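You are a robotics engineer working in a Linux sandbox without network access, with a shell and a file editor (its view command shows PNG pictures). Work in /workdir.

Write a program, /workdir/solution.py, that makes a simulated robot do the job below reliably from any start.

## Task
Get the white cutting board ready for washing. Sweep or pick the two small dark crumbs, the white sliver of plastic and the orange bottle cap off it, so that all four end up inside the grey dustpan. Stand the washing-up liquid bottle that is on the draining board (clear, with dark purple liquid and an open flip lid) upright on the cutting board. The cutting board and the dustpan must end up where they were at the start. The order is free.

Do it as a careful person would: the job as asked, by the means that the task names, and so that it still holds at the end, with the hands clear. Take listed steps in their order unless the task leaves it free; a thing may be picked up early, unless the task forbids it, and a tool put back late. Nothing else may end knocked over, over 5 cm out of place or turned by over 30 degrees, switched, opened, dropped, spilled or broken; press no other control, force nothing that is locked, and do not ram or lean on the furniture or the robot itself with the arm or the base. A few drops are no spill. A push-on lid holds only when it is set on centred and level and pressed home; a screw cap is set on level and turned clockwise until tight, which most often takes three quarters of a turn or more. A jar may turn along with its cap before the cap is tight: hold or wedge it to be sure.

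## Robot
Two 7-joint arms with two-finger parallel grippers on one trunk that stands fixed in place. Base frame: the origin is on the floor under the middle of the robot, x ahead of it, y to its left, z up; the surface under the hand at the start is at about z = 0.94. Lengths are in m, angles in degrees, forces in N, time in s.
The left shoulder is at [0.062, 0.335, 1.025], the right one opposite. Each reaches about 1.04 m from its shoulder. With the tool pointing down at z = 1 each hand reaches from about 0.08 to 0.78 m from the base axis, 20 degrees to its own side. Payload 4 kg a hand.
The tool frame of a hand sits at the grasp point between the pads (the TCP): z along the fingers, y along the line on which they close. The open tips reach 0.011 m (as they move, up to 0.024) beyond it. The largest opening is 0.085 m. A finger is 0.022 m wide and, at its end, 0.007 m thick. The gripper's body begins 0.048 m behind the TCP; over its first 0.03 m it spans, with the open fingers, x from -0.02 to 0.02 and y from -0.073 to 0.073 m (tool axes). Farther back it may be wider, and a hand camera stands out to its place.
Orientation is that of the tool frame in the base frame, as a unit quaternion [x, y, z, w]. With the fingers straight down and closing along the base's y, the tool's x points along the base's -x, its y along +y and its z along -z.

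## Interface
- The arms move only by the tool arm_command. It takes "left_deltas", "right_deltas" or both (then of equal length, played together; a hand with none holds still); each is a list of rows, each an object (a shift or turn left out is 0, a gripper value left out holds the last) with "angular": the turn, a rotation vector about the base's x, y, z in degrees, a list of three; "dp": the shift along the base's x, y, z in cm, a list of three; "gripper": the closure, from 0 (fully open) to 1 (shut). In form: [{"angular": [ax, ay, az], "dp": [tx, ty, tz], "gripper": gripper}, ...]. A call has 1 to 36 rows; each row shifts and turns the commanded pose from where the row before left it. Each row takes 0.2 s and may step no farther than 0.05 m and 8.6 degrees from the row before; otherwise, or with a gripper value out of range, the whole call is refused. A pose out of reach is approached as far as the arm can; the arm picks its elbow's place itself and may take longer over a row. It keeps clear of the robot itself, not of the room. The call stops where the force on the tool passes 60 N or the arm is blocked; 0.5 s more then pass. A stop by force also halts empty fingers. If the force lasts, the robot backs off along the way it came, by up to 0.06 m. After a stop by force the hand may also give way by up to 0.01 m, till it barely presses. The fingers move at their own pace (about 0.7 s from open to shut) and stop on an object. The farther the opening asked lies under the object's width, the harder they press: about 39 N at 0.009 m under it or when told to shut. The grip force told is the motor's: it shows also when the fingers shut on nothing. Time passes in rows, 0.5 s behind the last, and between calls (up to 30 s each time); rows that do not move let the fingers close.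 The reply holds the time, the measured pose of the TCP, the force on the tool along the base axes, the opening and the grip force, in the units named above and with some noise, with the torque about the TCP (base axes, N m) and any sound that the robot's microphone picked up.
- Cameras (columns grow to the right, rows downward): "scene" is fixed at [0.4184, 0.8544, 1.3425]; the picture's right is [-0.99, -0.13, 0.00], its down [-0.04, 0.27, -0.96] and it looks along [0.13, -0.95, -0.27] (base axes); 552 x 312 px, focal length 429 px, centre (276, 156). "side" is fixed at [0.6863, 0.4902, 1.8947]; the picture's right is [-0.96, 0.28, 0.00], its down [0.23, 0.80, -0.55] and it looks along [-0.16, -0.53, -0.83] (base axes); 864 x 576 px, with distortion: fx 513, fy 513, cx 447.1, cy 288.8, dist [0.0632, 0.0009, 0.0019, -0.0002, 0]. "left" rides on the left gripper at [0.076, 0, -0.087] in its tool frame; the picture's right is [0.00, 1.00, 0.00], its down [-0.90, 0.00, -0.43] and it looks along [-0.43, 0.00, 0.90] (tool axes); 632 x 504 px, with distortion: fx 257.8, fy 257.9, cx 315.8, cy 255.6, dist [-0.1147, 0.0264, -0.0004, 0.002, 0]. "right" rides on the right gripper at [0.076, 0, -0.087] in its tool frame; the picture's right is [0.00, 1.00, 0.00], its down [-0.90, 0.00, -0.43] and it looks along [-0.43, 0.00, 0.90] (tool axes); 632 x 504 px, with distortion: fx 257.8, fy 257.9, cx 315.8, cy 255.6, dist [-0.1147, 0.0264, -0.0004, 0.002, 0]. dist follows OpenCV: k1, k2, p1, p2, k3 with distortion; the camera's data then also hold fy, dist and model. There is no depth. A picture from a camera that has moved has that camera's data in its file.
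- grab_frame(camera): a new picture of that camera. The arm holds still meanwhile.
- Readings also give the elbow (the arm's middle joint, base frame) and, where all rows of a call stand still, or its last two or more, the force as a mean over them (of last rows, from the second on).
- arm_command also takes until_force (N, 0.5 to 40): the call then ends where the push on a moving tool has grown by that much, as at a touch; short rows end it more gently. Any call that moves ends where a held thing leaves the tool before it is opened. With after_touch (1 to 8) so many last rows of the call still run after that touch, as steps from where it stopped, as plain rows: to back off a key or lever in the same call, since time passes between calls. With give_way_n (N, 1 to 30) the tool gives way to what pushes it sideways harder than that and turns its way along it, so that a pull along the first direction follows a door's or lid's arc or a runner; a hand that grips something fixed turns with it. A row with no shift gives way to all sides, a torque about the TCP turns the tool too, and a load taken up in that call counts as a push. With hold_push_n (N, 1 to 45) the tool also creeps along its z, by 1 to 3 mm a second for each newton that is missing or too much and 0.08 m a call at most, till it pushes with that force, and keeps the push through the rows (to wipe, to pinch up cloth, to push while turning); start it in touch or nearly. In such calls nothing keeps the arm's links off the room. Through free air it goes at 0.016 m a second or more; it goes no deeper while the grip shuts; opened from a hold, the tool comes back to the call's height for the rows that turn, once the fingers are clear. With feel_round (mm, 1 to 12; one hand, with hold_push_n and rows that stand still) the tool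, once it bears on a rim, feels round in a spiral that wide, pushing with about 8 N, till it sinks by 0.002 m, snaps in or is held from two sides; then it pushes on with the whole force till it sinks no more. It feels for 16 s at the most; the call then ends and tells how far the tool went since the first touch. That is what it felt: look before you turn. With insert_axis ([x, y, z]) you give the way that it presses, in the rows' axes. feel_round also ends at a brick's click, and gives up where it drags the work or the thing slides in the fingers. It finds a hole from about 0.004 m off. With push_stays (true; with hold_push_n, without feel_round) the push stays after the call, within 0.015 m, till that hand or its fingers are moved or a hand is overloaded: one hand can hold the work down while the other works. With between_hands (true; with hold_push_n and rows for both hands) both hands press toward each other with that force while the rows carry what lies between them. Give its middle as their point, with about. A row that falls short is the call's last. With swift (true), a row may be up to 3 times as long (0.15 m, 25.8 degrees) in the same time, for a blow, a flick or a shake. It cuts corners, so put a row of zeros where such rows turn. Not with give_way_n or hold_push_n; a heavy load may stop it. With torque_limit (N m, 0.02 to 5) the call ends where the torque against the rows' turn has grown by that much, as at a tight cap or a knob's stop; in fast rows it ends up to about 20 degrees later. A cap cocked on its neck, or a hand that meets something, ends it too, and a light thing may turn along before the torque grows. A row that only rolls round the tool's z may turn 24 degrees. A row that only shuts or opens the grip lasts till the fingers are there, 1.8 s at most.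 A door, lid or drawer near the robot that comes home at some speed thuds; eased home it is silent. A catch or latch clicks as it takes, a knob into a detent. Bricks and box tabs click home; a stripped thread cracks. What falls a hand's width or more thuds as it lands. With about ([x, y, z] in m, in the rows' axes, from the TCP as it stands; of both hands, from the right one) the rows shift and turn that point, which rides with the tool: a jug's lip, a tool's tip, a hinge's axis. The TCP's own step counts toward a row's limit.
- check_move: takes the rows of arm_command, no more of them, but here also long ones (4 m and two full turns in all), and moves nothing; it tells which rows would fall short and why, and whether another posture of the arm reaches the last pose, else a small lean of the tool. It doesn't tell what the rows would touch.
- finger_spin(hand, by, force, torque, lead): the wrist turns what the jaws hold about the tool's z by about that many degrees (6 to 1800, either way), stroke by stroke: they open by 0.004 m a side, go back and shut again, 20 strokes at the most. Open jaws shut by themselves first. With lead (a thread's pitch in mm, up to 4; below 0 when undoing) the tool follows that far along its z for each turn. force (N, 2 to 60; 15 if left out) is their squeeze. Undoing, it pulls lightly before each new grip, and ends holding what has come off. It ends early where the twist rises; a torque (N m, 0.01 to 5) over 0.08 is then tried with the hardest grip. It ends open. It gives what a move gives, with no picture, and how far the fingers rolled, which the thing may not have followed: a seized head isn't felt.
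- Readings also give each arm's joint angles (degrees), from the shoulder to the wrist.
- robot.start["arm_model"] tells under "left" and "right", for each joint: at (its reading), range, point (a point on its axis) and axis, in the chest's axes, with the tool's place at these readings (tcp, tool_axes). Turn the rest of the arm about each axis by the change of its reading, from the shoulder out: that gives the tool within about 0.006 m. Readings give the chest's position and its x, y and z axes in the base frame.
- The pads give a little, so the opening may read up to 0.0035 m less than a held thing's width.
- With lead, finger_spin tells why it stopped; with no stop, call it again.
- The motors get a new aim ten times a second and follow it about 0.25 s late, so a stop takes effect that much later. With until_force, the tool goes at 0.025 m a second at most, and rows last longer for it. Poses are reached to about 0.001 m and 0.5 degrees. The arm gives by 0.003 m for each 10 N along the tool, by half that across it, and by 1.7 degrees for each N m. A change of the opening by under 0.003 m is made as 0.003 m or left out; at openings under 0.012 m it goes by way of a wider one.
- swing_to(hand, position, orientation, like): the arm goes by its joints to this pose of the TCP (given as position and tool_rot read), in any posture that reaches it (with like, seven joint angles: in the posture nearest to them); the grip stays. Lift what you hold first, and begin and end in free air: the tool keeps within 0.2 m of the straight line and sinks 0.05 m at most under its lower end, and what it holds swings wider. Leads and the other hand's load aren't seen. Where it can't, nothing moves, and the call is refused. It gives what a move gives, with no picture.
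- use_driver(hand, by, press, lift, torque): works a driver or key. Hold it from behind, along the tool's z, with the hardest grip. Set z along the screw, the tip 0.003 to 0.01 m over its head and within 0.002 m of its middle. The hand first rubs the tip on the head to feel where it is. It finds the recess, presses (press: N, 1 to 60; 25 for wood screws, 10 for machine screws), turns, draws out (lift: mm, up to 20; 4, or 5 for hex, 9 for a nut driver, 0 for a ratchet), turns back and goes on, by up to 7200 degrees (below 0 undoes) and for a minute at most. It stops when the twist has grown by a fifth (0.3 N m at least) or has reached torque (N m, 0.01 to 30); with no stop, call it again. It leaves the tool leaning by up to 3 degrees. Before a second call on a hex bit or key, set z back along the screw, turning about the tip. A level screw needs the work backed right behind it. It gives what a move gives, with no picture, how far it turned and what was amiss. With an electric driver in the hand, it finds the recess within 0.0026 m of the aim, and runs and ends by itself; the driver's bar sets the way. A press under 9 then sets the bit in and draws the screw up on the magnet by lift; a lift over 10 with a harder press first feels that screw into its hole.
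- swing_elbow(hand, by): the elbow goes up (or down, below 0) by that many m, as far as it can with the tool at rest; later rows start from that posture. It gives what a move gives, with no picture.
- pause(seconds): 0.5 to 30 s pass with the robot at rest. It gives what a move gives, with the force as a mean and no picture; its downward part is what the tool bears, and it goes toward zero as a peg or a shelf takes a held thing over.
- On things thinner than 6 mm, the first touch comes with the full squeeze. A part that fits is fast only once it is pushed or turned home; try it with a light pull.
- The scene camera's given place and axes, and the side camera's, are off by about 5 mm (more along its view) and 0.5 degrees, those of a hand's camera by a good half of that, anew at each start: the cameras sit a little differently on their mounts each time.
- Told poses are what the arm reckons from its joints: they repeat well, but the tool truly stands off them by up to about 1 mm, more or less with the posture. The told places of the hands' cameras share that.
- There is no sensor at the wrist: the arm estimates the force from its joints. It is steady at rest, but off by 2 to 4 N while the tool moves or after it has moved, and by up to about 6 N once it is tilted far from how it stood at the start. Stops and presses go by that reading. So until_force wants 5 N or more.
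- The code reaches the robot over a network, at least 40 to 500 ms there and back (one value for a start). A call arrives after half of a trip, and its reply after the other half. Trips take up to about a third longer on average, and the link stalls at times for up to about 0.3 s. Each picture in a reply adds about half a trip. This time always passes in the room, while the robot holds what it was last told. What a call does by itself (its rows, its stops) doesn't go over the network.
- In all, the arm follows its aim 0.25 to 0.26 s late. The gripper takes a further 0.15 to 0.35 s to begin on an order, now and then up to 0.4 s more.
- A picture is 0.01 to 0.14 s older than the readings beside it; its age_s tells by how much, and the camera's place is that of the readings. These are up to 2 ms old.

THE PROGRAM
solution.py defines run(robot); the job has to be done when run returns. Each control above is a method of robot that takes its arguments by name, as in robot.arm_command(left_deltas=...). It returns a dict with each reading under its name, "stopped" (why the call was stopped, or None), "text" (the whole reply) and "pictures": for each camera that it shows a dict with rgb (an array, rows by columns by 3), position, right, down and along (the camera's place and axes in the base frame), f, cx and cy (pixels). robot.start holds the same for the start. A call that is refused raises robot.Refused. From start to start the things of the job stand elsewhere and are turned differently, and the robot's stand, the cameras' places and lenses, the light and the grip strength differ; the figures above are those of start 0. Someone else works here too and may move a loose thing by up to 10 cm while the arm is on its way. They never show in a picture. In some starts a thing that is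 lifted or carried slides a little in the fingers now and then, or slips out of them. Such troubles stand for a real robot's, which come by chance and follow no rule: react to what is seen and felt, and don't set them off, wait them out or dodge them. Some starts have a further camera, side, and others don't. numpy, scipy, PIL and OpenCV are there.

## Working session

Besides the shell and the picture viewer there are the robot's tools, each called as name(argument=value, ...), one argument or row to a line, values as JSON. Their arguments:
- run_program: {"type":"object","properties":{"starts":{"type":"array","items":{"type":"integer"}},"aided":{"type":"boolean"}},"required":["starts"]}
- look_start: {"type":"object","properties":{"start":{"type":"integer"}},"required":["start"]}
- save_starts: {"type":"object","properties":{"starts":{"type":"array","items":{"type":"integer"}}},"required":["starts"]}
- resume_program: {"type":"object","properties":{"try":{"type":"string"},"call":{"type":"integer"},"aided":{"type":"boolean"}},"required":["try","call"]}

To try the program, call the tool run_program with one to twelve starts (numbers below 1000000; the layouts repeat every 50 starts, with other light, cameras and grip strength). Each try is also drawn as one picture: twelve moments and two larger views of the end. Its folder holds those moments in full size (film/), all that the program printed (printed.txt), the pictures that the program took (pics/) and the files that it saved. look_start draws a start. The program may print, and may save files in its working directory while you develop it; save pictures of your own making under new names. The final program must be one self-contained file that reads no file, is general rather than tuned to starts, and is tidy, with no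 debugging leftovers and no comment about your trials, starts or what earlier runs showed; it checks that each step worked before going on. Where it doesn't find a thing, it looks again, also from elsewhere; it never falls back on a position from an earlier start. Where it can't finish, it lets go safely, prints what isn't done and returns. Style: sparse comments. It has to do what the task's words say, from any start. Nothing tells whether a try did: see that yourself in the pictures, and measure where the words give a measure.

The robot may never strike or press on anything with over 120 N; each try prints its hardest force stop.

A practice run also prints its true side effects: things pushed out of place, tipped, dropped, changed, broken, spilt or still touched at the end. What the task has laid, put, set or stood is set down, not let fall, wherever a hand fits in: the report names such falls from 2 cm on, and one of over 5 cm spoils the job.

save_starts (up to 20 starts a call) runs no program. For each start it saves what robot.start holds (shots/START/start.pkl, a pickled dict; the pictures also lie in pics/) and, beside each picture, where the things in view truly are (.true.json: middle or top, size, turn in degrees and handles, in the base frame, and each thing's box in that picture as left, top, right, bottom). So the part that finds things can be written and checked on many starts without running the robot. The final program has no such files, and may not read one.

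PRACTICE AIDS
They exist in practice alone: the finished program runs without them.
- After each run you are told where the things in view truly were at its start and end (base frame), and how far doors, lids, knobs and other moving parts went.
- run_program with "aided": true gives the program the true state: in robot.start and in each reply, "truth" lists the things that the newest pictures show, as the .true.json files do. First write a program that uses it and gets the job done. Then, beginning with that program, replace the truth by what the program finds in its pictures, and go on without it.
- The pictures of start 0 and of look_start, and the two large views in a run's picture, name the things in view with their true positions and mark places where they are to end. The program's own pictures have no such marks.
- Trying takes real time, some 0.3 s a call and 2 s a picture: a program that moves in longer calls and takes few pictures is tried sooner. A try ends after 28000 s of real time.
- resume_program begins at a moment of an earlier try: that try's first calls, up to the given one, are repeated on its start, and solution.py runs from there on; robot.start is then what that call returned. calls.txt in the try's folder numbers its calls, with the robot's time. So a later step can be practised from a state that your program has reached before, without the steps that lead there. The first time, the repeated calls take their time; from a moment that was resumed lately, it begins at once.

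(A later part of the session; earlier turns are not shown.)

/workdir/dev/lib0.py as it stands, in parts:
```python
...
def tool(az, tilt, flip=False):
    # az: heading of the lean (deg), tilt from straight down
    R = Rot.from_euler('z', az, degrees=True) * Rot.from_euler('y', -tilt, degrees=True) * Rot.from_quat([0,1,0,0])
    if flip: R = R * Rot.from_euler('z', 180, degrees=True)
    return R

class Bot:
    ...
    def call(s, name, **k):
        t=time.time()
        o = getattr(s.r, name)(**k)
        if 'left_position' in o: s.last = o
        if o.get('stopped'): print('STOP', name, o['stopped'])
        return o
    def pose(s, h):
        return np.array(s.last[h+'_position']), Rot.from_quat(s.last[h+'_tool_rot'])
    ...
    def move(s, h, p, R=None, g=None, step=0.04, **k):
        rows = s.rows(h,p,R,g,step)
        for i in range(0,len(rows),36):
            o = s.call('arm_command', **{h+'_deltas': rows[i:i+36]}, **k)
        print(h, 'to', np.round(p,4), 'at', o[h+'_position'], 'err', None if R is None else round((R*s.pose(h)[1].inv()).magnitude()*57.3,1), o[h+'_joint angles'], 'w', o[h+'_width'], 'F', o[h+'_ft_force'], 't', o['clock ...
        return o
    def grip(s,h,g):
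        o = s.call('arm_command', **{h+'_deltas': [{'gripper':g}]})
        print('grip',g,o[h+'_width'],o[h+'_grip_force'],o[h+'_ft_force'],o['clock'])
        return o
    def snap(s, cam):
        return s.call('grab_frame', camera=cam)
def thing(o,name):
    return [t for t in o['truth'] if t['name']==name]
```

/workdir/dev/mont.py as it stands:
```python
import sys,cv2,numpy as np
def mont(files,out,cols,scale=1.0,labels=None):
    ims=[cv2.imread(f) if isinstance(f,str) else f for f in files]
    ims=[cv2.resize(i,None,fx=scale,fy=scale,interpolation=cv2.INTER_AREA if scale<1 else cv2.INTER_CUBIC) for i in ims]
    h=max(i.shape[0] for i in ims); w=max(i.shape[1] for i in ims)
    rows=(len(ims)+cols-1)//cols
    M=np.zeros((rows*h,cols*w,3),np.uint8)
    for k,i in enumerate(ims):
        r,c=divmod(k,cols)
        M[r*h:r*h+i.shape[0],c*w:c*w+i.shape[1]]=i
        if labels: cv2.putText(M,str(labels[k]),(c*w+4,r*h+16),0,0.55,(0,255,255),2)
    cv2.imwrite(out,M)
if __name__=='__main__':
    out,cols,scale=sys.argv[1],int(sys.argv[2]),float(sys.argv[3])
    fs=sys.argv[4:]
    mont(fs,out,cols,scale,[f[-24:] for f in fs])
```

View /workdir/dev/m1.png

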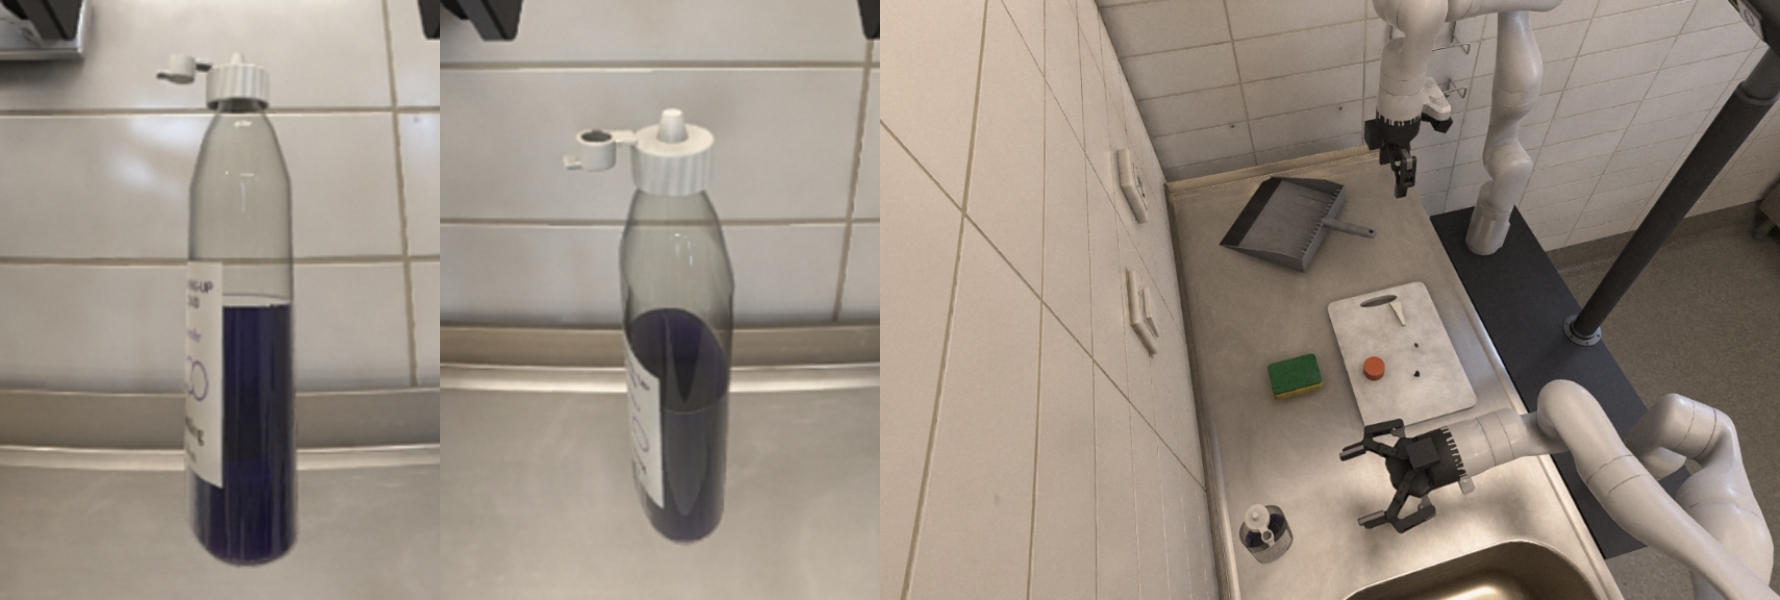

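```bash
cd /workdir; cat > dev/kin.py <<'E'
import numpy as np, pickle
from scipy.spatial.transform import Rotation as Rot
from scipy.optimize import least_squares
class Kin:
    def __init__(s,start,h):
        m=start['arm_model'][h]; s.at=np.array(m['at']); s.pt=np.array(m['point']); s.ax=np.array(m['axis']); s.rng=np.array(m['range'])
        s.ax/=np.linalg.norm(s.ax,axis=1)[:,None]
        s.tcp=np.array(m['tcp']); s.R=np.array(m['tool_axes']).T; s.o=np.array(start['chest position'])
    def fk(s,q):
        R=np.eye(3); t=np.zeros(3); pts=[]
        for i in range(7):
            pts.append(R@s.pt[i]+t+s.o)
            r=Rot.from_rotvec(s.ax[i]*np.radians(q[i]-s.at[i])).as_matrix()
            t=t+R@(s.pt[i]-r@s.pt[i]); R=R@r
        return R@s.tcp+t+s.o, R@s.R, np.array(pts)
    def ik(s,p,R,q0):
        def f(q):
            a,b,_=s.fk(q)
            return np.r_[(a-p)*1000,(Rot.from_matrix(b)*R.inv()).as_rotvec()*300,q[2]*0.05]
        r=least_squares(f,q0,bounds=(s.rng[:,0]+3,s.rng[:,1]-3))
        return r.x,np.abs(r.fun[:6]).max()
if __name__=='__main__':
    from lib0 import tool
    st=pickle.load(open('shots/0/start.pkl','rb'))
    k=Kin(st,'left')
    print(k.fk([1.1, 14.9, -3.9, 75.8, 5.6, 44.4, 173.3])[0], k.fk([-47.6, 60.0, -100.7, 133.9, 142.2, 83.7, 77.7])[0])
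    print(k.fk([0,0,0,2,0,0,0]))
    for p,az,tilt in [((0.85,0.155,1.05),-15,80),((0.9,0.3,1.05),-5,80),((0.75,0.155,1.05),-25,80),((0.65,0.155,1.05),-25,80),((0.76,0.3,1.05),-15,80),((0.66,0.33,1.05),-15,80),((0.6,0.25,1.05),-50,80),((0.55,0.33,1.05),-50,80),((0.38,0.32,1.05),-90,80),((0.38,0.42,1.05),-90,80),((0.45,0.03,1.06),-75,80),((0.55,0.03,1.06),-60,80),((0.55,0.25,1.28),-25,80),((0.45,0.15,1.28),-60,80)]:
        q,e=k.ik(np.array(p),tool(az,tilt,True),np.array([0,20,0,120,0,-60,0.]))
        pts=k.fk(q)[2]
        print(p,az,tilt,q.round(0),round(e,1),'elbow',pts[3].round(2),'wrist',pts[5].round(2))
E
python3 dev/kin.py
```

```text
[0.69996182 0.29872251 1.20945038] [0.61890018 0.29985518 1.11931414]
(array([0.08193052, 0.32867195, 2.06895892]), array([[-9.99388837e-01, -1.06649587e-06,  3.49615911e-02],
       [ 3.99198924e-06, -1.00000002e+00,  8.70378018e-05],
       [ 3.49615901e-02,  8.71283378e-05,  9.99388853e-01]]), array([[0.0602    , 0.3301    , 0.8963    ],
       [0.06022108, 0.33546652, 1.0247    ],
       [0.06022616, 0.34183542, 1.23507559],
       [0.06017813, 0.3354478 , 1.44547743],
       [0.06746614, 0.32912501, 1.65375253],
       [0.0711704 , 0.32896628, 1.75964589],
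       [0.07698076, 0.32873119, 1.92704515]]))
(0.85, 0.155, 1.05) -15 80 [ 11.  43.  -0.  93.   7. -37.  -5.] 0.0 elbow [0.34 0.28 1.33] wrist [0.56 0.23 1.1 ]
(0.9, 0.3, 1.05) -5 80 [  0.  46.   0.  86.   9. -33.  -7.] 0.0 elbow [0.36 0.33 1.32] wrist [0.6  0.33 1.1 ]
(0.75, 0.155, 1.05) -25 80 [  6.  36.  -0. 111.  25. -49. -13.] 0.0 elbow [0.3  0.31 1.37] wrist [0.47 0.28 1.1 ]
(0.65, 0.155, 1.05) -25 80 [  8.  28.  -0. 130.  19. -59.  -7.] 0.0 elbow [0.26 0.31 1.4 ] wrist [0.37 0.28 1.1 ]
(0.76, 0.3, 1.05) -15 80 [ -7.  35.   0. 113.  29. -51. -15.] 0.0 elbow [0.3  0.37 1.37] wrist [0.47 0.38 1.1 ]
(0.66, 0.33, 1.05) -15 80 [-15.  28.  -0. 130.  34. -61. -12.] 0.0 elbow [0.25 0.39 1.4 ] wrist [0.37 0.41 1.1 ]
(0.6, 0.25, 1.05) -50 80 [-24.  32.   0. 119.  81. -74. -29.] 0.0 elbow [0.26 0.43 1.38] wrist [0.4  0.48 1.1 ]
(0.55, 0.33, 1.05) -50 80 [-39.  32.  -0. 119.  94. -81. -29.] 0.0 elbow [0.23 0.47 1.38] wrist [0.35 0.56 1.1 ]
(0.38, 0.32, 1.05) -90 80 [ -43.   37.   -0.  108.  132. -104.  -26.] 0.0 elbow [0.24 0.51 1.36] wrist [0.38 0.62 1.1 ]
(0.38, 0.42, 1.05) -90 80 [ -51.   44.   -0.   92.  137. -114.  -29.] 0.0 elbow [0.24 0.56 1.33] wrist [0.38 0.72 1.1 ]
(0.45, 0.03, 1.06) -75 80 [  1.  26.  -0. 130.  79. -75. -23.] 0.0 elbow [0.25 0.33 1.4 ] wrist [0.37 0.32 1.11]
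(0.55, 0.03, 1.06) -60 80 [  6.  28.  -0. 125.  61. -66. -23.] 0.0 elbow [0.26 0.31 1.4 ] wrist [0.4  0.29 1.11]
(0.55, 0.25, 1.28) -25 80 [-13. -11.   0. 120.  81. -38. -71.] 0.0 elbow [-0.02  0.32  1.44] wrist [0.27 0.38 1.33]
(0.45, 0.15, 1.28) -60 80 [-20.  -6.   0. 116.  96. -77. -71.] 0.0 elbow [0.02 0.32 1.44] wrist [0.3  0.41 1.33]
```

```bash
cd /workdir; cat > dev/aided1.py <<'E'

DATA=[]
def tip(w):
    return float(np.interp(w,[0,0.02,0.034,0.05,0.065,0.085],[0.024,0.0235,0.0225,0.0205,0.0175,0.011]))
def clos(w): return float(np.clip(1-w/0.085,0,1))
def run(robot):
    b=Bot(robot)
    T={}
    def see(cam,tag):
        o=b.snap(cam)
        p=o['pictures'][cam]
        DATA.append(dict(tag=tag,cam=cam,pic=p,truth=o['truth'],read={k:v for k,v in b.last.items() if k.startswith(('left_','right_','clock'))}))
        upd(o)
        return o
    def upd(o):
        for t in o['truth']:
            n=t['name']
            if n=='crumb': n='crumb_big' if t['size'][0]>0.0145 else 'crumb_small'
            if n in T and np.linalg.norm(np.subtract(T[n]['centre'],t['centre']))>0.004: print('  moved',n,T[n]['centre'],'->',t['centre'],t.get('yaw'),t.get('tilt'),'t',b.last['clock'])
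            T[n]=t
    upd(robot.start)
    try:
        work(b,see,T)
    finally:
        pickle.dump(DATA,open('data.pkl','wb'))

def notes(o):
    for k in o:
        if not k.startswith(('left_','right_','clock','chest','truth','pictures','text','stopped')) and 'allow' not in k: print('  NOTE',k,o[k])

def lean(p,az):
    r=np.array(p[:2])-[0.062,-0.335]
    d=np.linalg.norm(r); rad=np.degrees(np.arctan2(r[1],r[0]))
    for t in range(0,45,3):
        if np.hypot(d-0.31*np.sin(np.radians(t)),p[2]+0.31*np.cos(np.radians(t))-1.025)<0.715: break
    ax=np.array([r[1],-r[0],0])/d
    return Rot.from_rotvec(ax*np.radians(t))*tool(az,0)

def work(b,see,T):
    def mv(*a,**k):
        o=b.move(*a,**k); notes(o); return o
    mv('left',[0.33,0.33,1.25],tool(10,15)); see('left','lsurvey')
    mv('right',[0.48,-0.35,1.23],tool(-10,12)); see('right','pansurvey')
    bd=np.array(T['plastic board']['centre'])
    mv('right',[bd[0]-0.01,bd[1],1.10],tool(0,0)); see('right','board')
    for n,az,w,spot in [('plant feed bottle cap',0,0.065,(0.03,0.055)),('plastic scrap',-90,0.04,(0.03,-0.055)),('crumb_big',0,0.035,(0.06,0)),('crumb_small',0,0.035,(0.02,0))]:
        for att in range(3):
            c=np.array(T[n]['centre'])
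            p=np.array([c[0],c[1],1.02]); R=lean(p,az)
            mv('right',p,R,g=clos(w)); see('right','pre '+n)
            c2=np.array(T[n]['centre'])
            if np.linalg.norm(c2-c)>0.01: continue
            c=c2; R=lean([c[0],c[1],0.975],az)
            z0=c[2]-T[n]['size'][2]/2
            if 'cap' in n:
                mv('right',[c[0],c[1],z0+0.027],R)
            else:
                mv('right',[c[0],c[1],z0+0.032],R)
                mv('right',[c[0],c[1],z0+0.016],R,step=0.002,until_force=6)
                p,_=b.pose('right')
                mv('right',p+[0,0,0.003],R)
            see('right','down '+n)
            o=b.grip('right',1.0); 
            p,_=b.pose('right'); zg=p[2]-z0
            o=mv('right',p+[0,0,0.035],lean(p+[0,0,0.035],az),step=0.015); see('right','lift '+n)
            if o['right_width']<0.003: print('MISSED'); continue
            d=T['dustpan']; a=np.radians(d['yaw'])
            q=np.array(d['centre'][:2])+spot[0]*np.array([np.cos(a),np.sin(a)])+spot[1]*np.array([-np.sin(a),np.cos(a)])
            az2=min(az,-15)
            o=mv('right',[p[0],p[1],1.04],lean([p[0],p[1],1.04],az),step=0.02)
            o=mv('right',[q[0],q[1],1.04],lean([q[0],q[1],1.04],az2),step=0.03); see('right','overpan '+n)
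            if o['right_width']<0.003 or o['stopped']: print('LOST'); see('scene','lost'); see('side','lost'); continue
            d=T['dustpan']; a=np.radians(d['yaw'])
            q=np.array(d['centre'][:2])+spot[0]*np.array([np.cos(a),np.sin(a)])+spot[1]*np.array([-np.sin(a),np.cos(a)])
            R=lean([q[0],q[1],0.97],az2)
            mv('right',[q[0],q[1],0.94+zg+0.012],R,step=0.02)
            o=mv('right',[q[0],q[1],0.94+zg-0.004],R,step=0.002,until_force=6)
            mv('right',b.pose('right')[0]+[0,0,0.002],R)
            b.grip('right',clos(o['right_width']+0.015))
            mv('right',[q[0],q[1],1.06],lean([q[0],q[1],1.06],az2),step=0.03); see('right','placed '+n)
            break
    mv('right',[0.42,-0.3,1.2],tool(-10,10),g=0); see('right','pansurvey2')
    def azim(p):
        r=np.array(p[:2])-[0.062,0.335]; d=np.linalg.norm(r)
        off=max(np.degrees(np.arccos(np.clip((d*d+L*L-0.34**2)/(2*d*L),-1,1))) for L in (0.29,0.41))
        return np.degrees(np.arctan2(r[1],r[0]))-off
    B='washing-up liquid bottle'
    c=np.array(T[B]['centre']); az=azim(c); u=np.array([np.cos(np.radians(az)),np.sin(np.radians(az)),0])
    hi=np.array([0.48,0.2,1.30])
    o=b.call('swing_to',hand='left',position=hi.tolist(),orientation=tool(-50,70,True).as_quat().tolist(),like=[-20,-6,0,116,90,-70,-70]); print(o['text'])
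    see('left','high'); see('side','high')
    for att in range(3):
        c=np.array(T[B]['centre']); az=azim(c); u=np.array([np.cos(np.radians(az)),np.sin(np.radians(az)),0])
        R=tool(az,80,True); pre=c-0.12*u; 
        mv('left',[pre[0],pre[1],1.28],R,g=0); see('left','above')
        if np.linalg.norm(np.array(T[B]['centre'])-c)>0.01: continue
        mv('left',[pre[0],pre[1],1.05],R); see('left','pre'); 
        if np.linalg.norm(np.array(T[B]['centre'])-c)>0.01: continue
        pre=c-0.06*u
        mv('left',[pre[0],pre[1],1.05],R); see('left','pre2'); 
        break
    c=np.array(T[B]['centre'])
    mv('left',[c[0],c[1],1.05],R,step=0.015); see('left','at')
    a=np.radians(T[B]['yaw']-az); w=2*np.hypot(0.0335*np.sin(a),0.022*np.cos(a)); print('expected w',w)
    b.grip('left',clos(w-0.006)); see('left','gripped'); see('side','gripped')
    mv('left',[c[0],c[1],1.075],R,step=0.008); see('left','lifted'); print(b.call('pause',seconds=0.5)['left_ft_force'])
    bd=np.array(T['plastic board']['centre']); az2=azim(bd); R2=tool(az2,80,True)
    mv('left',[bd[0],bd[1],1.075],R2,step=0.015); see('left','carried'); see('side','carried')
    mv('left',[bd[0],bd[1],1.055],R2,step=0.002,until_force=6); see('left','down')
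    b.grip('left',0)
    u=np.array([np.cos(np.radians(az2)),np.sin(np.radians(az2)),0])
    mv('left',b.pose('left')[0]-0.1*u,R2,step=0.02); see('left','released'); see('scene','end')
E
cat dev/lib0.py dev/aided1.py > solution.py
```

```text
(no output)
```

run_program(
  starts=[0],
  aided=true,
)

```text
start 0: the program crashed; ended at 93 s after 79 calls; force stops 0; side effects: crumb broken; picture: runs/004_start0/film.png
truly, at the start (base frame, m): crumb middle [0.432, 0.09, 0.954], turned -90.0 degrees; dustpan middle [0.544, -0.342, 0.972], turned -38.0 degrees; crumb middle [0.411, 0.03, 0.954], turned -90.0 degrees; plastic scrap middle [0.419, -0.05, 0.955], turned -90.0 degrees; plant feed bottle cap middle [0.51, 0.06, 0.963], turned -90.0 degrees; washing-up liquid bottle middle [0.76, 0.306, 1.041], turned -161.0 degrees; plastic board middle [0.45, 0.03, 0.945], turned -90.0 degrees; sponge middle [0.66, 0.03, 0.956]; washing-up liquid bottle cap middle [0.76, 0.306, 1.143], turned -161.0 degrees; washing-up liquid bottle flip lid middle [0.751, 0.333, 1.146], turned to 176.0 degrees (shut 0.0, open 185.0)
truly, at the end (base frame, m): crumb middle [0.593, -0.376, 0.947], turned -107.0 degrees; dustpan middle [0.544, -0.342, 0.972], turned -38.0 degrees; crumb middle [0.558, -0.358, 0.945], turned -107.0 degrees; plastic scrap middle [0.534, -0.402, 0.948], turned -90.0 degrees; plant feed bottle cap middle [0.601, -0.317, 0.956], turned -105.0 degrees; washing-up liquid bottle middle [0.76, 0.306, 1.041], turned -161.0 degrees; plastic board middle [0.45, 0.03, 0.945], turned -90.0 degrees; tap lever middle [0.699, 0.514, 1.25], turned to -0.0 degrees (shut 0.0, open 26.0); tap spout middle [0.669, 0.571, 1.138], turned to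 -27.8 degrees (shut -75.0, open 75.0); washing-up liquid bottle flip lid middle [0.751, 0.333, 1.146], turned to 176.0 degrees (shut 0.0, open 185.0); tap temperature swivel middle [0.727, 0.514, 1.245], turned to 0.0 degrees (shut -45.0, open 45.0); washing-up liquid bottle cap middle [0.76, 0.306, 1.143], turned -161.0 degrees
truly, parts that move: washing-up liquid bottle flip lid turns from 0 (shut) to 185 (open) degrees: 176 at the start, 176 to 176 on the way, 176 at the end; tap lever turns from 0 (shut) to 26 (open) degrees: -0 at the start, -0 to -0 on the way, -0 at the end; tap spout turns from -75 (shut) to 75 (open) degrees: -27.8 at the start, -27.8 to -27.8 on the way, -27.8 at the end; tap temperature swivel turns from -45 (shut) to 45 (open) degrees: 0 at the start, 0 to 0 on the way, 0 at the end; kitchen light switch turns from -5 (shut) to 5 (open) degrees: 5 at the start, 5 to 5 on the way, 5 at the end
 [0.4113 0.0302 1.0115] at [0.4116, 0.0301, 1.0126] err 0.4 [39.0, 28.5, -10.6, 75.4, 4.9, 76.4, 130.4] w 0.0036 F [-0.7, -1.0, -0.5] t 79.5
  moved crumb_small [0.411, 0.03, 0.954] -> [0.41, 0.03, 0.993] -169.0 88 t 79.5
right to [0.4113 0.0302 1.04  ] at [0.4107, 0.0302, 1.0398] err 0.4 [39.6, 27.7, -10.7, 71.8, 5.5, 80.9, 130.0] w 0.0036 F [1.2, -0.9, -0.6] t 80.6
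right to [ 0.5598 -0.3543  1.04  ] at [0.5596, -0.3555, 1.0397] err 0.5 [-2.7, 26.8, 0.7, 72.6, -0.5, 80.6, 168.9] w 0.0036 F [-1.5, 0.4, 1.1] t 84.0
  moved crumb_small [0.41, 0.03, 0.993] -> [0.559, -0.355, 1.021] 177.0 88 t 84.0
right to [ 0.5598 -0.3543  0.977 ] at [0.5594, -0.3537, 0.9764] err 0.2 [-2.9, 29.0, 0.1, 80.8, -0.1, 70.1, 167.9] w 0.0036 F [-0.7, -0.4, 0.5] t 85.4
STOP arm_command stopped in row 7 (right hand): the force on the tool changed by as much as was asked; the commanded pose now lies on the row's line, as far along as the tool got
right to [ 0.5598 -0.3543  0.961 ] at [0.5593, -0.3538, 0.9688] err 0.2 [-3.0, 29.4, -0.1, 81.7, 0.0, 68.9, 167.8] w 0.0036 F [-0.6, -0.4, 1.4] t 87.4
right to [ 0.5593 -0.3538  0.9708] at [0.5593, -0.3543, 0.9711] err 0.4 [-2.8, 29.2, -0.1, 81.5, 0.4, 69.2, 167.8] w 0.0036 F [-0.1, -0.5, 0.5] t 88.2
grip 0.7811764705882354 0.0188 0.1 [-0.1, -0.6, 0.8] 89.3
right to [ 0.5598 -0.3543  1.06  ] at [0.5591, -0.354, 1.0612] err 0.3 [-3.3, 26.2, -1.0, 69.5, 0.7, 84.1, 167.6] w 0.0188 F [0.8, -2.1, 0.1] t 90.5
  moved crumb_small [0.559, -0.355, 1.021] -> [0.558, -0.358, 0.945] -107.0 2 t 90.5
right to [ 0.42 -0.3   1.2 ] at [0.4201, -0.3001, 1.1989] err 0.3 [1.4, 0.4, -5.8, 79.0, 3.1, 91.3, 162.8] w 0.0851 F [0.3, -0.9, 0.4] t 92.4
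Traceback (most recent call last):
  File "solution.py", line 65, in run
    work(b,see,T)
    ~~~~^^^^^^^^^
  File "solution.py", line 132, in work
    o=b.call('swing_to',hand='left',position=hi.tolist(),orientation=tool(-50,70,True).as_quat().tolist(),like=[-20,-6,0,116,90,-70,-70]); print(o['text'])
  File "solution.py", line 15, in call
    o = getattr(s.r, name)(**k)
Refused: it found no way there; nothing moved
```

```bash
cd /workdir; sed -e 's/\[[-0-9., ]*\] w/ w/' runs/004_start0/printed.txt | cut -c1-150 | head -82; cat > dev/show.py <<'E'
import sys,pickle,cv2,numpy as np
sys.path.insert(0,'/workdir/dev')
from mont import mont
def load(run): return pickle.load(open(f'{run}/data.pkl','rb'))
if __name__=='__main__':
    D=load(sys.argv[1]); pat=sys.argv[2].split(','); cols=int(sys.argv[3]); sc=float(sys.argv[4])
    crop=eval(sys.argv[5]) if len(sys.argv)>5 else None
    S=[d for d in D if any(p in d['tag'] for p in pat)]
    ims=[np.ascontiguousarray(d['pic']['rgb'][:,:,::-1]) for d in S]
    if crop: ims=[np.ascontiguousarray(i[crop[0]:crop[1],crop[2]:crop[3]]) for i in ims]
    mont(ims,'/workdir/dev/m1.png',cols,sc,[d['tag'] for d in S])
E
ls runs/004_start0; python3 dev/show.py runs/004_start0 crumb,scrap 5 1.6 "(190,400,210,420)"
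```

```text
left to [0.33 0.33 1.25] at [0.3306, 0.3296, 1.2501] err 0.1  w 0.0851 F [-1.9, 1.7, 1.0] t 2.4
right to [ 0.48 -0.35  1.23] at [0.48, -0.3492, 1.2307] err 0.1  w 0.0851 F [0.0, -1.0, 1.7] t 5.2
right to [0.44 0.03 1.1 ] at [0.4404, 0.029, 1.0998] err 0.2  w 0.0851 F [0.3, -0.5, 1.5] t 8.8
right to [0.51 0.06 1.02] at [0.51, 0.0604, 1.0211] err 0.2  w 0.0652 F [-0.1, -1.5, 0.2] t 10.8
right to [0.51  0.06  0.978] at [0.51, 0.0606, 0.9772] err 0.2  w 0.0652 F [0.0, -0.9, 1.8] t 11.8
grip 1.0 0.042 38.5 [0.1, 0.3, 2.8] 14.6
right to [0.5095 0.06   1.0129] at [0.5102, 0.0601, 1.0119] err 0.4  w 0.042 F [0.2, -0.4, 0.5] t 15.7
  moved plant feed bottle cap [0.51, 0.06, 0.963] -> [0.511, 0.06, 0.997] -90.0 0 t 15.7
right to [0.5095 0.06   1.04  ] at [0.5095, 0.0599, 1.0398] err 0.4  w 0.042 F [-0.3, -1.0, -0.1] t 16.8
right to [ 0.6015 -0.3171  1.04  ] at [0.6017, -0.3167, 1.0397] err 0.3  w 0.042 F [0.6, 0.2, 0.5] t 19.9
  moved plant feed bottle cap [0.511, 0.06, 0.997] -> [0.602, -0.317, 1.025] -105.0 1 t 19.9
right to [ 0.6015 -0.3171  0.9789] at [0.6018, -0.317, 0.9785] err 0.3  w 0.042 F [0.0, -1.4, 2.6] t 21.4
STOP arm_command stopped in row 8 (right hand): the force on the tool changed by as much as was asked; the commanded pose now lies on the row's line, 
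right to [ 0.6015 -0.3171  0.9629] at [0.6021, -0.3172, 0.9706] err 0.5  w 0.042 F [-0.3, -1.0, 2.3] t 23.7
right to [ 0.6021 -0.3172  0.9726] at [0.6017, -0.3176, 0.973] err 0.2  w 0.042 F [0.2, -1.8, 1.0] t 24.5
grip 0.3294117647058824 0.0568 0.0 [-0.4, -2.0, 0.8] 25.6
right to [ 0.6015 -0.3171  1.06  ] at [0.6014, -0.3172, 1.0598] err 0.3  w 0.0568 F [0.2, -1.5, 0.6] t 26.8
  moved plant feed bottle cap [0.602, -0.317, 1.025] -> [0.601, -0.317, 0.956] -105.0 0 t 26.8
right to [ 0.419 -0.05   1.02 ] at [0.4192, -0.05, 1.0199] err 0.4  w 0.0395 F [1.3, -1.7, -0.1] t 29.7
right to [ 0.419  -0.05    0.9825] at [0.4194, -0.0502, 0.9824] err 0.2  w 0.0395 F [-0.6, -1.7, 1.9] t 30.6
STOP arm_command stopped in row 8 (right hand): the force on the tool changed by as much as was asked; the commanded pose now lies on the row's line, 
right to [ 0.419  -0.05    0.9665] at [0.4191, -0.0504, 0.9735] err 0.2  w 0.0395 F [-0.9, -0.9, 2.8] t 32.7
right to [ 0.4191 -0.0504  0.9765] at [0.4192, -0.0504, 0.9767] err 0.2  w 0.0395 F [0.0, -0.9, 0.1] t 33.4
grip 1.0 0.0199 38.4 [0.4, -1.4, 0.0] 34.9
right to [ 0.4193 -0.0504  1.0117] at [0.4183, -0.0503, 1.0113] err 0.4  w 0.0199 F [-0.5, -1.2, -1.2] t 36.0
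  moved plastic scrap [0.419, -0.05, 0.955] -> [0.418, -0.049, 0.991] -90.0 0 t 36.0
right to [ 0.4193 -0.0504  1.04  ] at [0.4201, -0.05, 1.0406] err 0.2  w 0.0199 F [-0.3, -0.3, 1.0] t 37.1
right to [ 0.5338 -0.4038  1.04  ] at [0.5329, -0.404, 1.0399] err 0.4  w 0.0199 F [0.2, 0.0, 0.7] t 40.3
  moved plastic scrap [0.418, -0.049, 0.991] -> [0.533, -0.403, 1.018] -90.0 0 t 40.3
right to [ 0.5338 -0.4038  0.9782] at [0.5334, -0.4037, 0.9778] err 0.4  w 0.0199 F [0.4, -1.6, 2.9] t 41.7
STOP arm_command stopped in row 8 (right hand): the force on the tool changed by as much as was asked; the commanded pose now lies on the row's line, 
right to [ 0.5338 -0.4038  0.9622] at [0.5341, -0.4037, 0.9695] err 0.2  w 0.0199 F [-0.9, -1.6, 3.5] t 43.8
right to [ 0.5341 -0.4037  0.9715] at [0.5344, -0.4037, 0.9715] err 0.4  w 0.0199 F [-0.7, -0.8, 0.4] t 44.6
grip 0.5894117647058823 0.0356 0.2 [-1.3, -0.6, 0.8] 45.9
right to [ 0.5338 -0.4038  1.06  ] at [0.5328, -0.404, 1.0596] err 0.2  w 0.0356 F [-0.1, -0.2, 0.5] t 47.1
  moved plastic scrap [0.533, -0.403, 1.018] -> [0.534, -0.402, 0.948] -90.0 0 t 47.1
right to [0.432 0.09  1.02 ] at [0.4326, 0.0894, 1.0212] err 0.4  w 0.0356 F [-0.1, -1.0, -0.3] t 51.1
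right to [0.432 0.09  0.982] at [0.4313, 0.0912, 0.9809] err 0.1  w 0.0356 F [-0.1, -0.4, 2.4] t 52.7
STOP arm_command stopped in row 7 (right hand): the force on the tool changed by as much as was asked; the commanded pose now lies on the row's line, 
right to [0.432 0.09  0.966] at [0.4314, 0.0897, 0.9743] err 0.1  w 0.0353 F [-0.2, -1.3, 2.8] t 54.8
right to [0.4314 0.0897 0.9773] at [0.4316, 0.0897, 0.9771] err 0.2  w 0.0356 F [-0.8, -0.6, 0.5] t 55.5
grip 1.0 0.0048 35.6 [-1.3, -0.9, 9.8] 57.0
right to [0.4314 0.0915 1.0183] at [0.4315, 0.0899, 1.0126] err 0.2  w 0.0048 F [0.0, 0.0, 0.3] t 58.1
  moved crumb_big [0.432, 0.09, 0.954] -> [0.433, 0.089, 0.987] -93.0 51 t 58.1
right to [0.4314 0.0915 1.04  ] at [0.431, 0.0915, 1.0389] err 0.1  w 0.0048 F [-0.1, -1.9, 0.0] t 59.2
right to [ 0.5913 -0.3789  1.04  ] at [0.591, -0.3795, 1.0406] err 0.5  w 0.0048 F [0.4, -0.6, 0.3] t 63.2
  moved crumb_big [0.433, 0.089, 0.987] -> [0.592, -0.381, 1.015] -108.0 51 t 63.2
right to [ 0.5913 -0.3789  0.9853] at [0.5916, -0.379, 0.9861] err 0.2  w 0.0048 F [-0.6, 0.0, 1.7] t 64.4
STOP arm_command stopped in row 9 (right hand): the force on the tool changed by as much as was asked; the commanded pose now lies on the row's line, 
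right to [ 0.5913 -0.3789  0.9693] at [0.5915, -0.3794, 0.9764] err 0.5  w 0.0048 F [-0.5, -0.3, 1.5] t 66.8
right to [ 0.5915 -0.3794  0.9784] at [0.5918, -0.3788, 0.9787] err 0.4  w 0.0048 F [0.4, -0.5, 0.1] t 67.5
grip 0.7670588235294118 0.0199 0.1 [0.4, -0.6, 0.1] 68.7
right to [ 0.5913 -0.3789  1.06  ] at [0.5911, -0.3791, 1.0598] err 0.1  w 0.0199 F [-0.3, -1.1, -0.1] t 70.0
  moved crumb_big [0.592, -0.381, 1.015] -> [0.593, -0.376, 0.947] -107.0 8 t 70.0
right to [0.411 0.03  1.02 ] at [0.4103, 0.0311, 1.0199] err 0.3  w 0.0347 F [0.7, -2.1, 0.1] t 73.0
right to [0.411  0.03   0.9835] at [0.4119, 0.0292, 0.9834] err 0.3  w 0.0347 F [-0.1, -0.9, 1.4] t 73.9
STOP arm_command stopped in row 8 (right hand): the force on the tool changed by as much as was asked; the commanded pose now lies on the row's line, 
right to [0.411  0.03   0.9675] at [0.4113, 0.03, 0.9741] err 0.3  w 0.0347 F [-0.2, -2.2, 2.9] t 76.1
right to [0.4113 0.03   0.9771] at [0.4111, 0.0303, 0.977] err 0.5  w 0.0347 F [0.2, -1.2, 1.0] t 76.8
grip 1.0 0.0036 34.0 [0.9, -1.2, 1.6] 78.4
right to [0.4113 0.0302 1.0115] at [0.4116, 0.0301, 1.0126] err 0.4  w 0.0036 F [-0.7, -1.0, -0.5] t 79.5
  moved crumb_small [0.411, 0.03, 0.954] -> [0.41, 0.03, 0.993] -169.0 88 t 79.5
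right to [0.4113 0.0302 1.04  ] at [0.4107, 0.0302, 1.0398] err 0.4  w 0.0036 F [1.2, -0.9, -0.6] t 80.6
right to [ 0.5598 -0.3543  1.04  ] at [0.5596, -0.3555, 1.0397] err 0.5  w 0.0036 F [-1.5, 0.4, 1.1] t 84.0
  moved crumb_small [0.41, 0.03, 0.993] -> [0.559, -0.355, 1.021] 177.0 88 t 84.0
right to [ 0.5598 -0.3543  0.977 ] at [0.5594, -0.3537, 0.9764] err 0.2  w 0.0036 F [-0.7, -0.4, 0.5] t 85.4
STOP arm_command stopped in row 7 (right hand): the force on the tool changed by as much as was asked; the commanded pose now lies on the row's line, 
right to [ 0.5598 -0.3543  0.961 ] at [0.5593, -0.3538, 0.9688] err 0.2  w 0.0036 F [-0.6, -0.4, 1.4] t 87.4
right to [ 0.5593 -0.3538  0.9708] at [0.5593, -0.3543, 0.9711] err 0.4  w 0.0036 F [-0.1, -0.5, 0.5] t 88.2
grip 0.7811764705882354 0.0188 0.1 [-0.1, -0.6, 0.8] 89.3
right to [ 0.5598 -0.3543  1.06  ] at [0.5591, -0.354, 1.0612] err 0.3  w 0.0188 F [0.8, -2.1, 0.1] t 90.5
  moved crumb_small [0.559, -0.355, 1.021] -> [0.558, -0.358, 0.945] -107.0 2 t 90.5
right to [ 0.42 -0.3   1.2 ] at [0.4201, -0.3001, 1.1989] err 0.3  w 0.0851 F [0.3, -0.9, 0.4] t 92.4
Traceback (most recent call last):
  File "solution.py", line 65, in run
    work(b,see,T)
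    ~~~~^^^^^^^^^
  File "solution.py", line 132, in work
calls.txt
data.pkl
film
film.png
pics
printed.txt
solution.py
```

View /workdir/dev/m1.png

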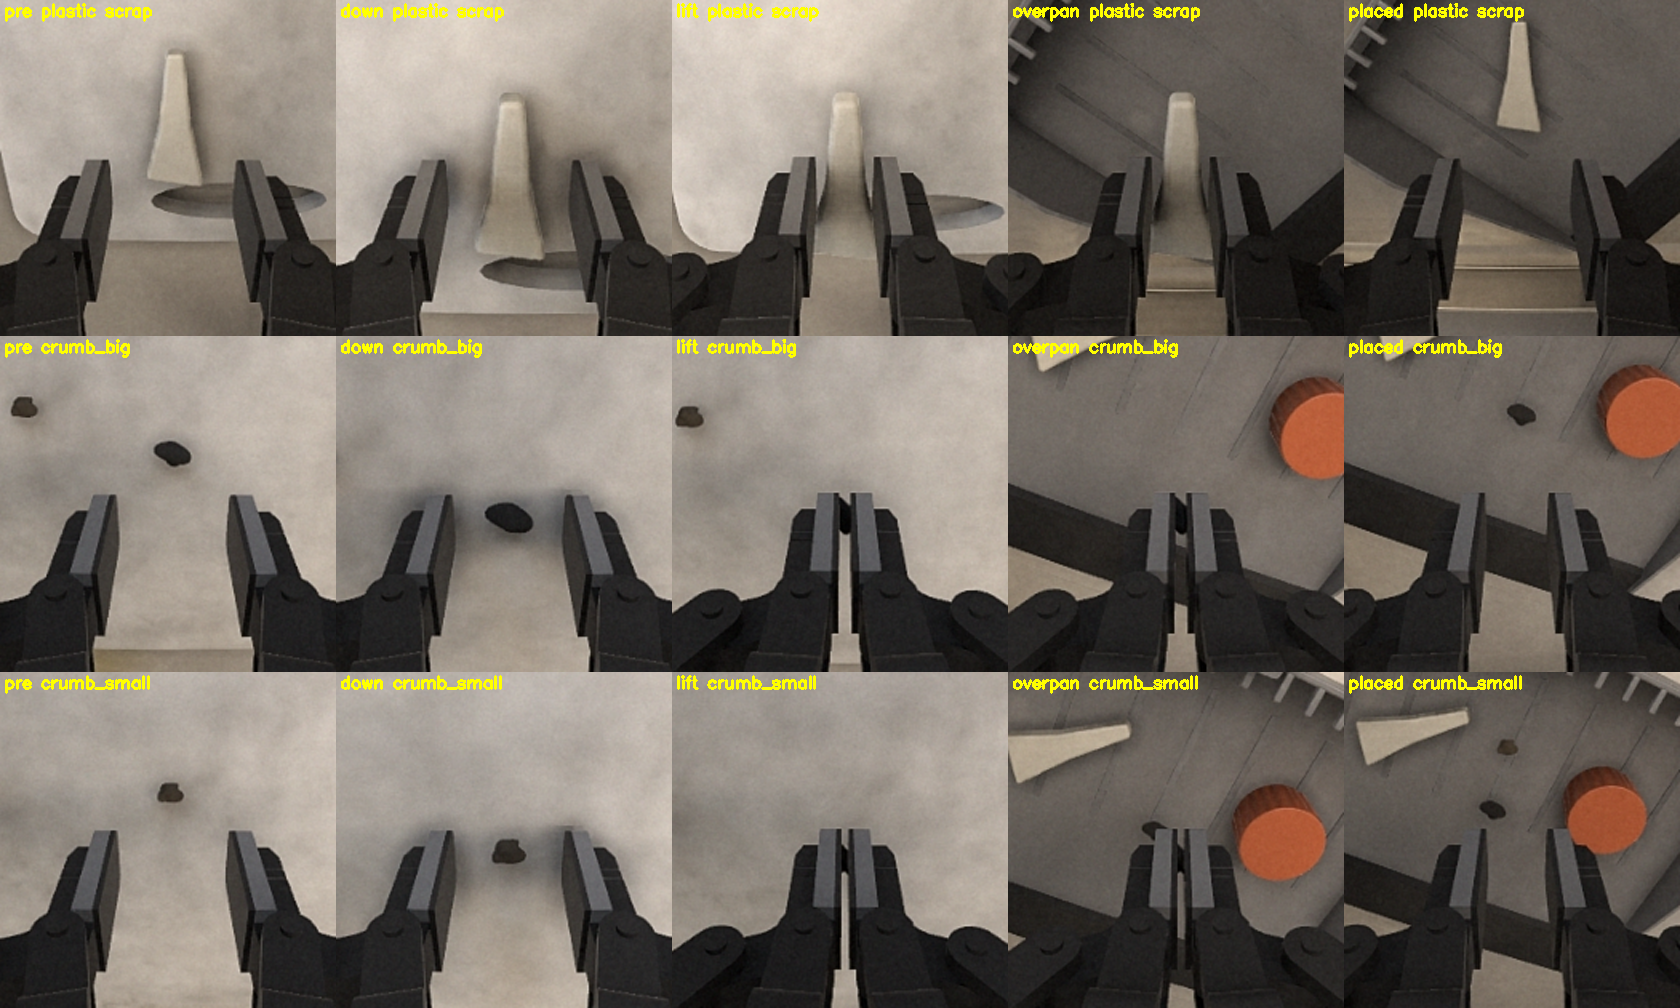

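```bash
cd /workdir; cat >> dev/lib0.py <<'E'
PANS={(0.544,-0.342):0,(0.552,-0.321):1,(0.643,-0.394):2,(0.639,-0.343):3,(0.63,-0.372):4,(0.683,-0.381):5,(0.533,-0.369):6,(0.591,-0.297):7,(0.647,-0.438):8,(0.564,-0.364):9,(0.681,-0.38):10,(0.716,-0.371):11,(0.731,-0.371):12,(0.668,-0.313):13,(0.554,-0.28):14,(0.62,-0.39):15,(0.518,-0.344):16,(0.544,-0.466):17,(0.726,-0.394):18,(0.682,-0.369):19}
def which(robot): return PANS.get(tuple(thing(robot.start,'dustpan')[0]['centre'][:2]))
def clos(w): return float(np.clip(1-w/0.085,0,1))
E
cat > dev/t2.py <<'E'
def run(robot):
    b=Bot(robot); k=which(robot)
    big,mode={0:(1,'step'),3:(0,'step'),4:(1,'full'),9:(0,'full')}[k]
    def crumb(o): return [t for t in thing(o,'crumb') if (t['size'][0]>0.0145)==big][0]
    import io,contextlib
    with contextlib.redirect_stdout(io.StringIO()):
        b.move('left',[0.33,0.33,1.25],tool(10,15))
        c=crumb(robot.start)['centre']; R=tool(-90 if big else -90,0)
        b.move('right',[c[0],c[1],1.02],R,g=clos(0.028))
        c=crumb(b.snap('right'))['centre']
        b.move('right',[c[0],c[1],0.982],R)
        o=b.move('right',[c[0],c[1],0.966],R,step=0.002,until_force=6)
    print(big,mode,o['right_position'],o['right_ft_force'])
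    if mode=='full': o=b.grip('right',1)
    else:
        for w in np.arange(0.021,0,-0.003):
            o=b.grip('right',clos(w))
            if o['right_grip_force']>3: break
    t=crumb(b.snap('right')); print(t['centre'],t['yaw'],t['tilt'],o['right_position'])
    o=b.move('right',[c[0],c[1],1.0],R); t=crumb(b.snap('right')); print(t['centre'],t['yaw'],t['tilt'],o['right_grip_force'])
    b.move('right',[c[0],c[1],0.978],R); b.grip('right',0.6); b.move('right',[c[0],c[1],1.05],R)
E
cat dev/lib0.py dev/t2.py > solution.py
```

```text
(no output)
```

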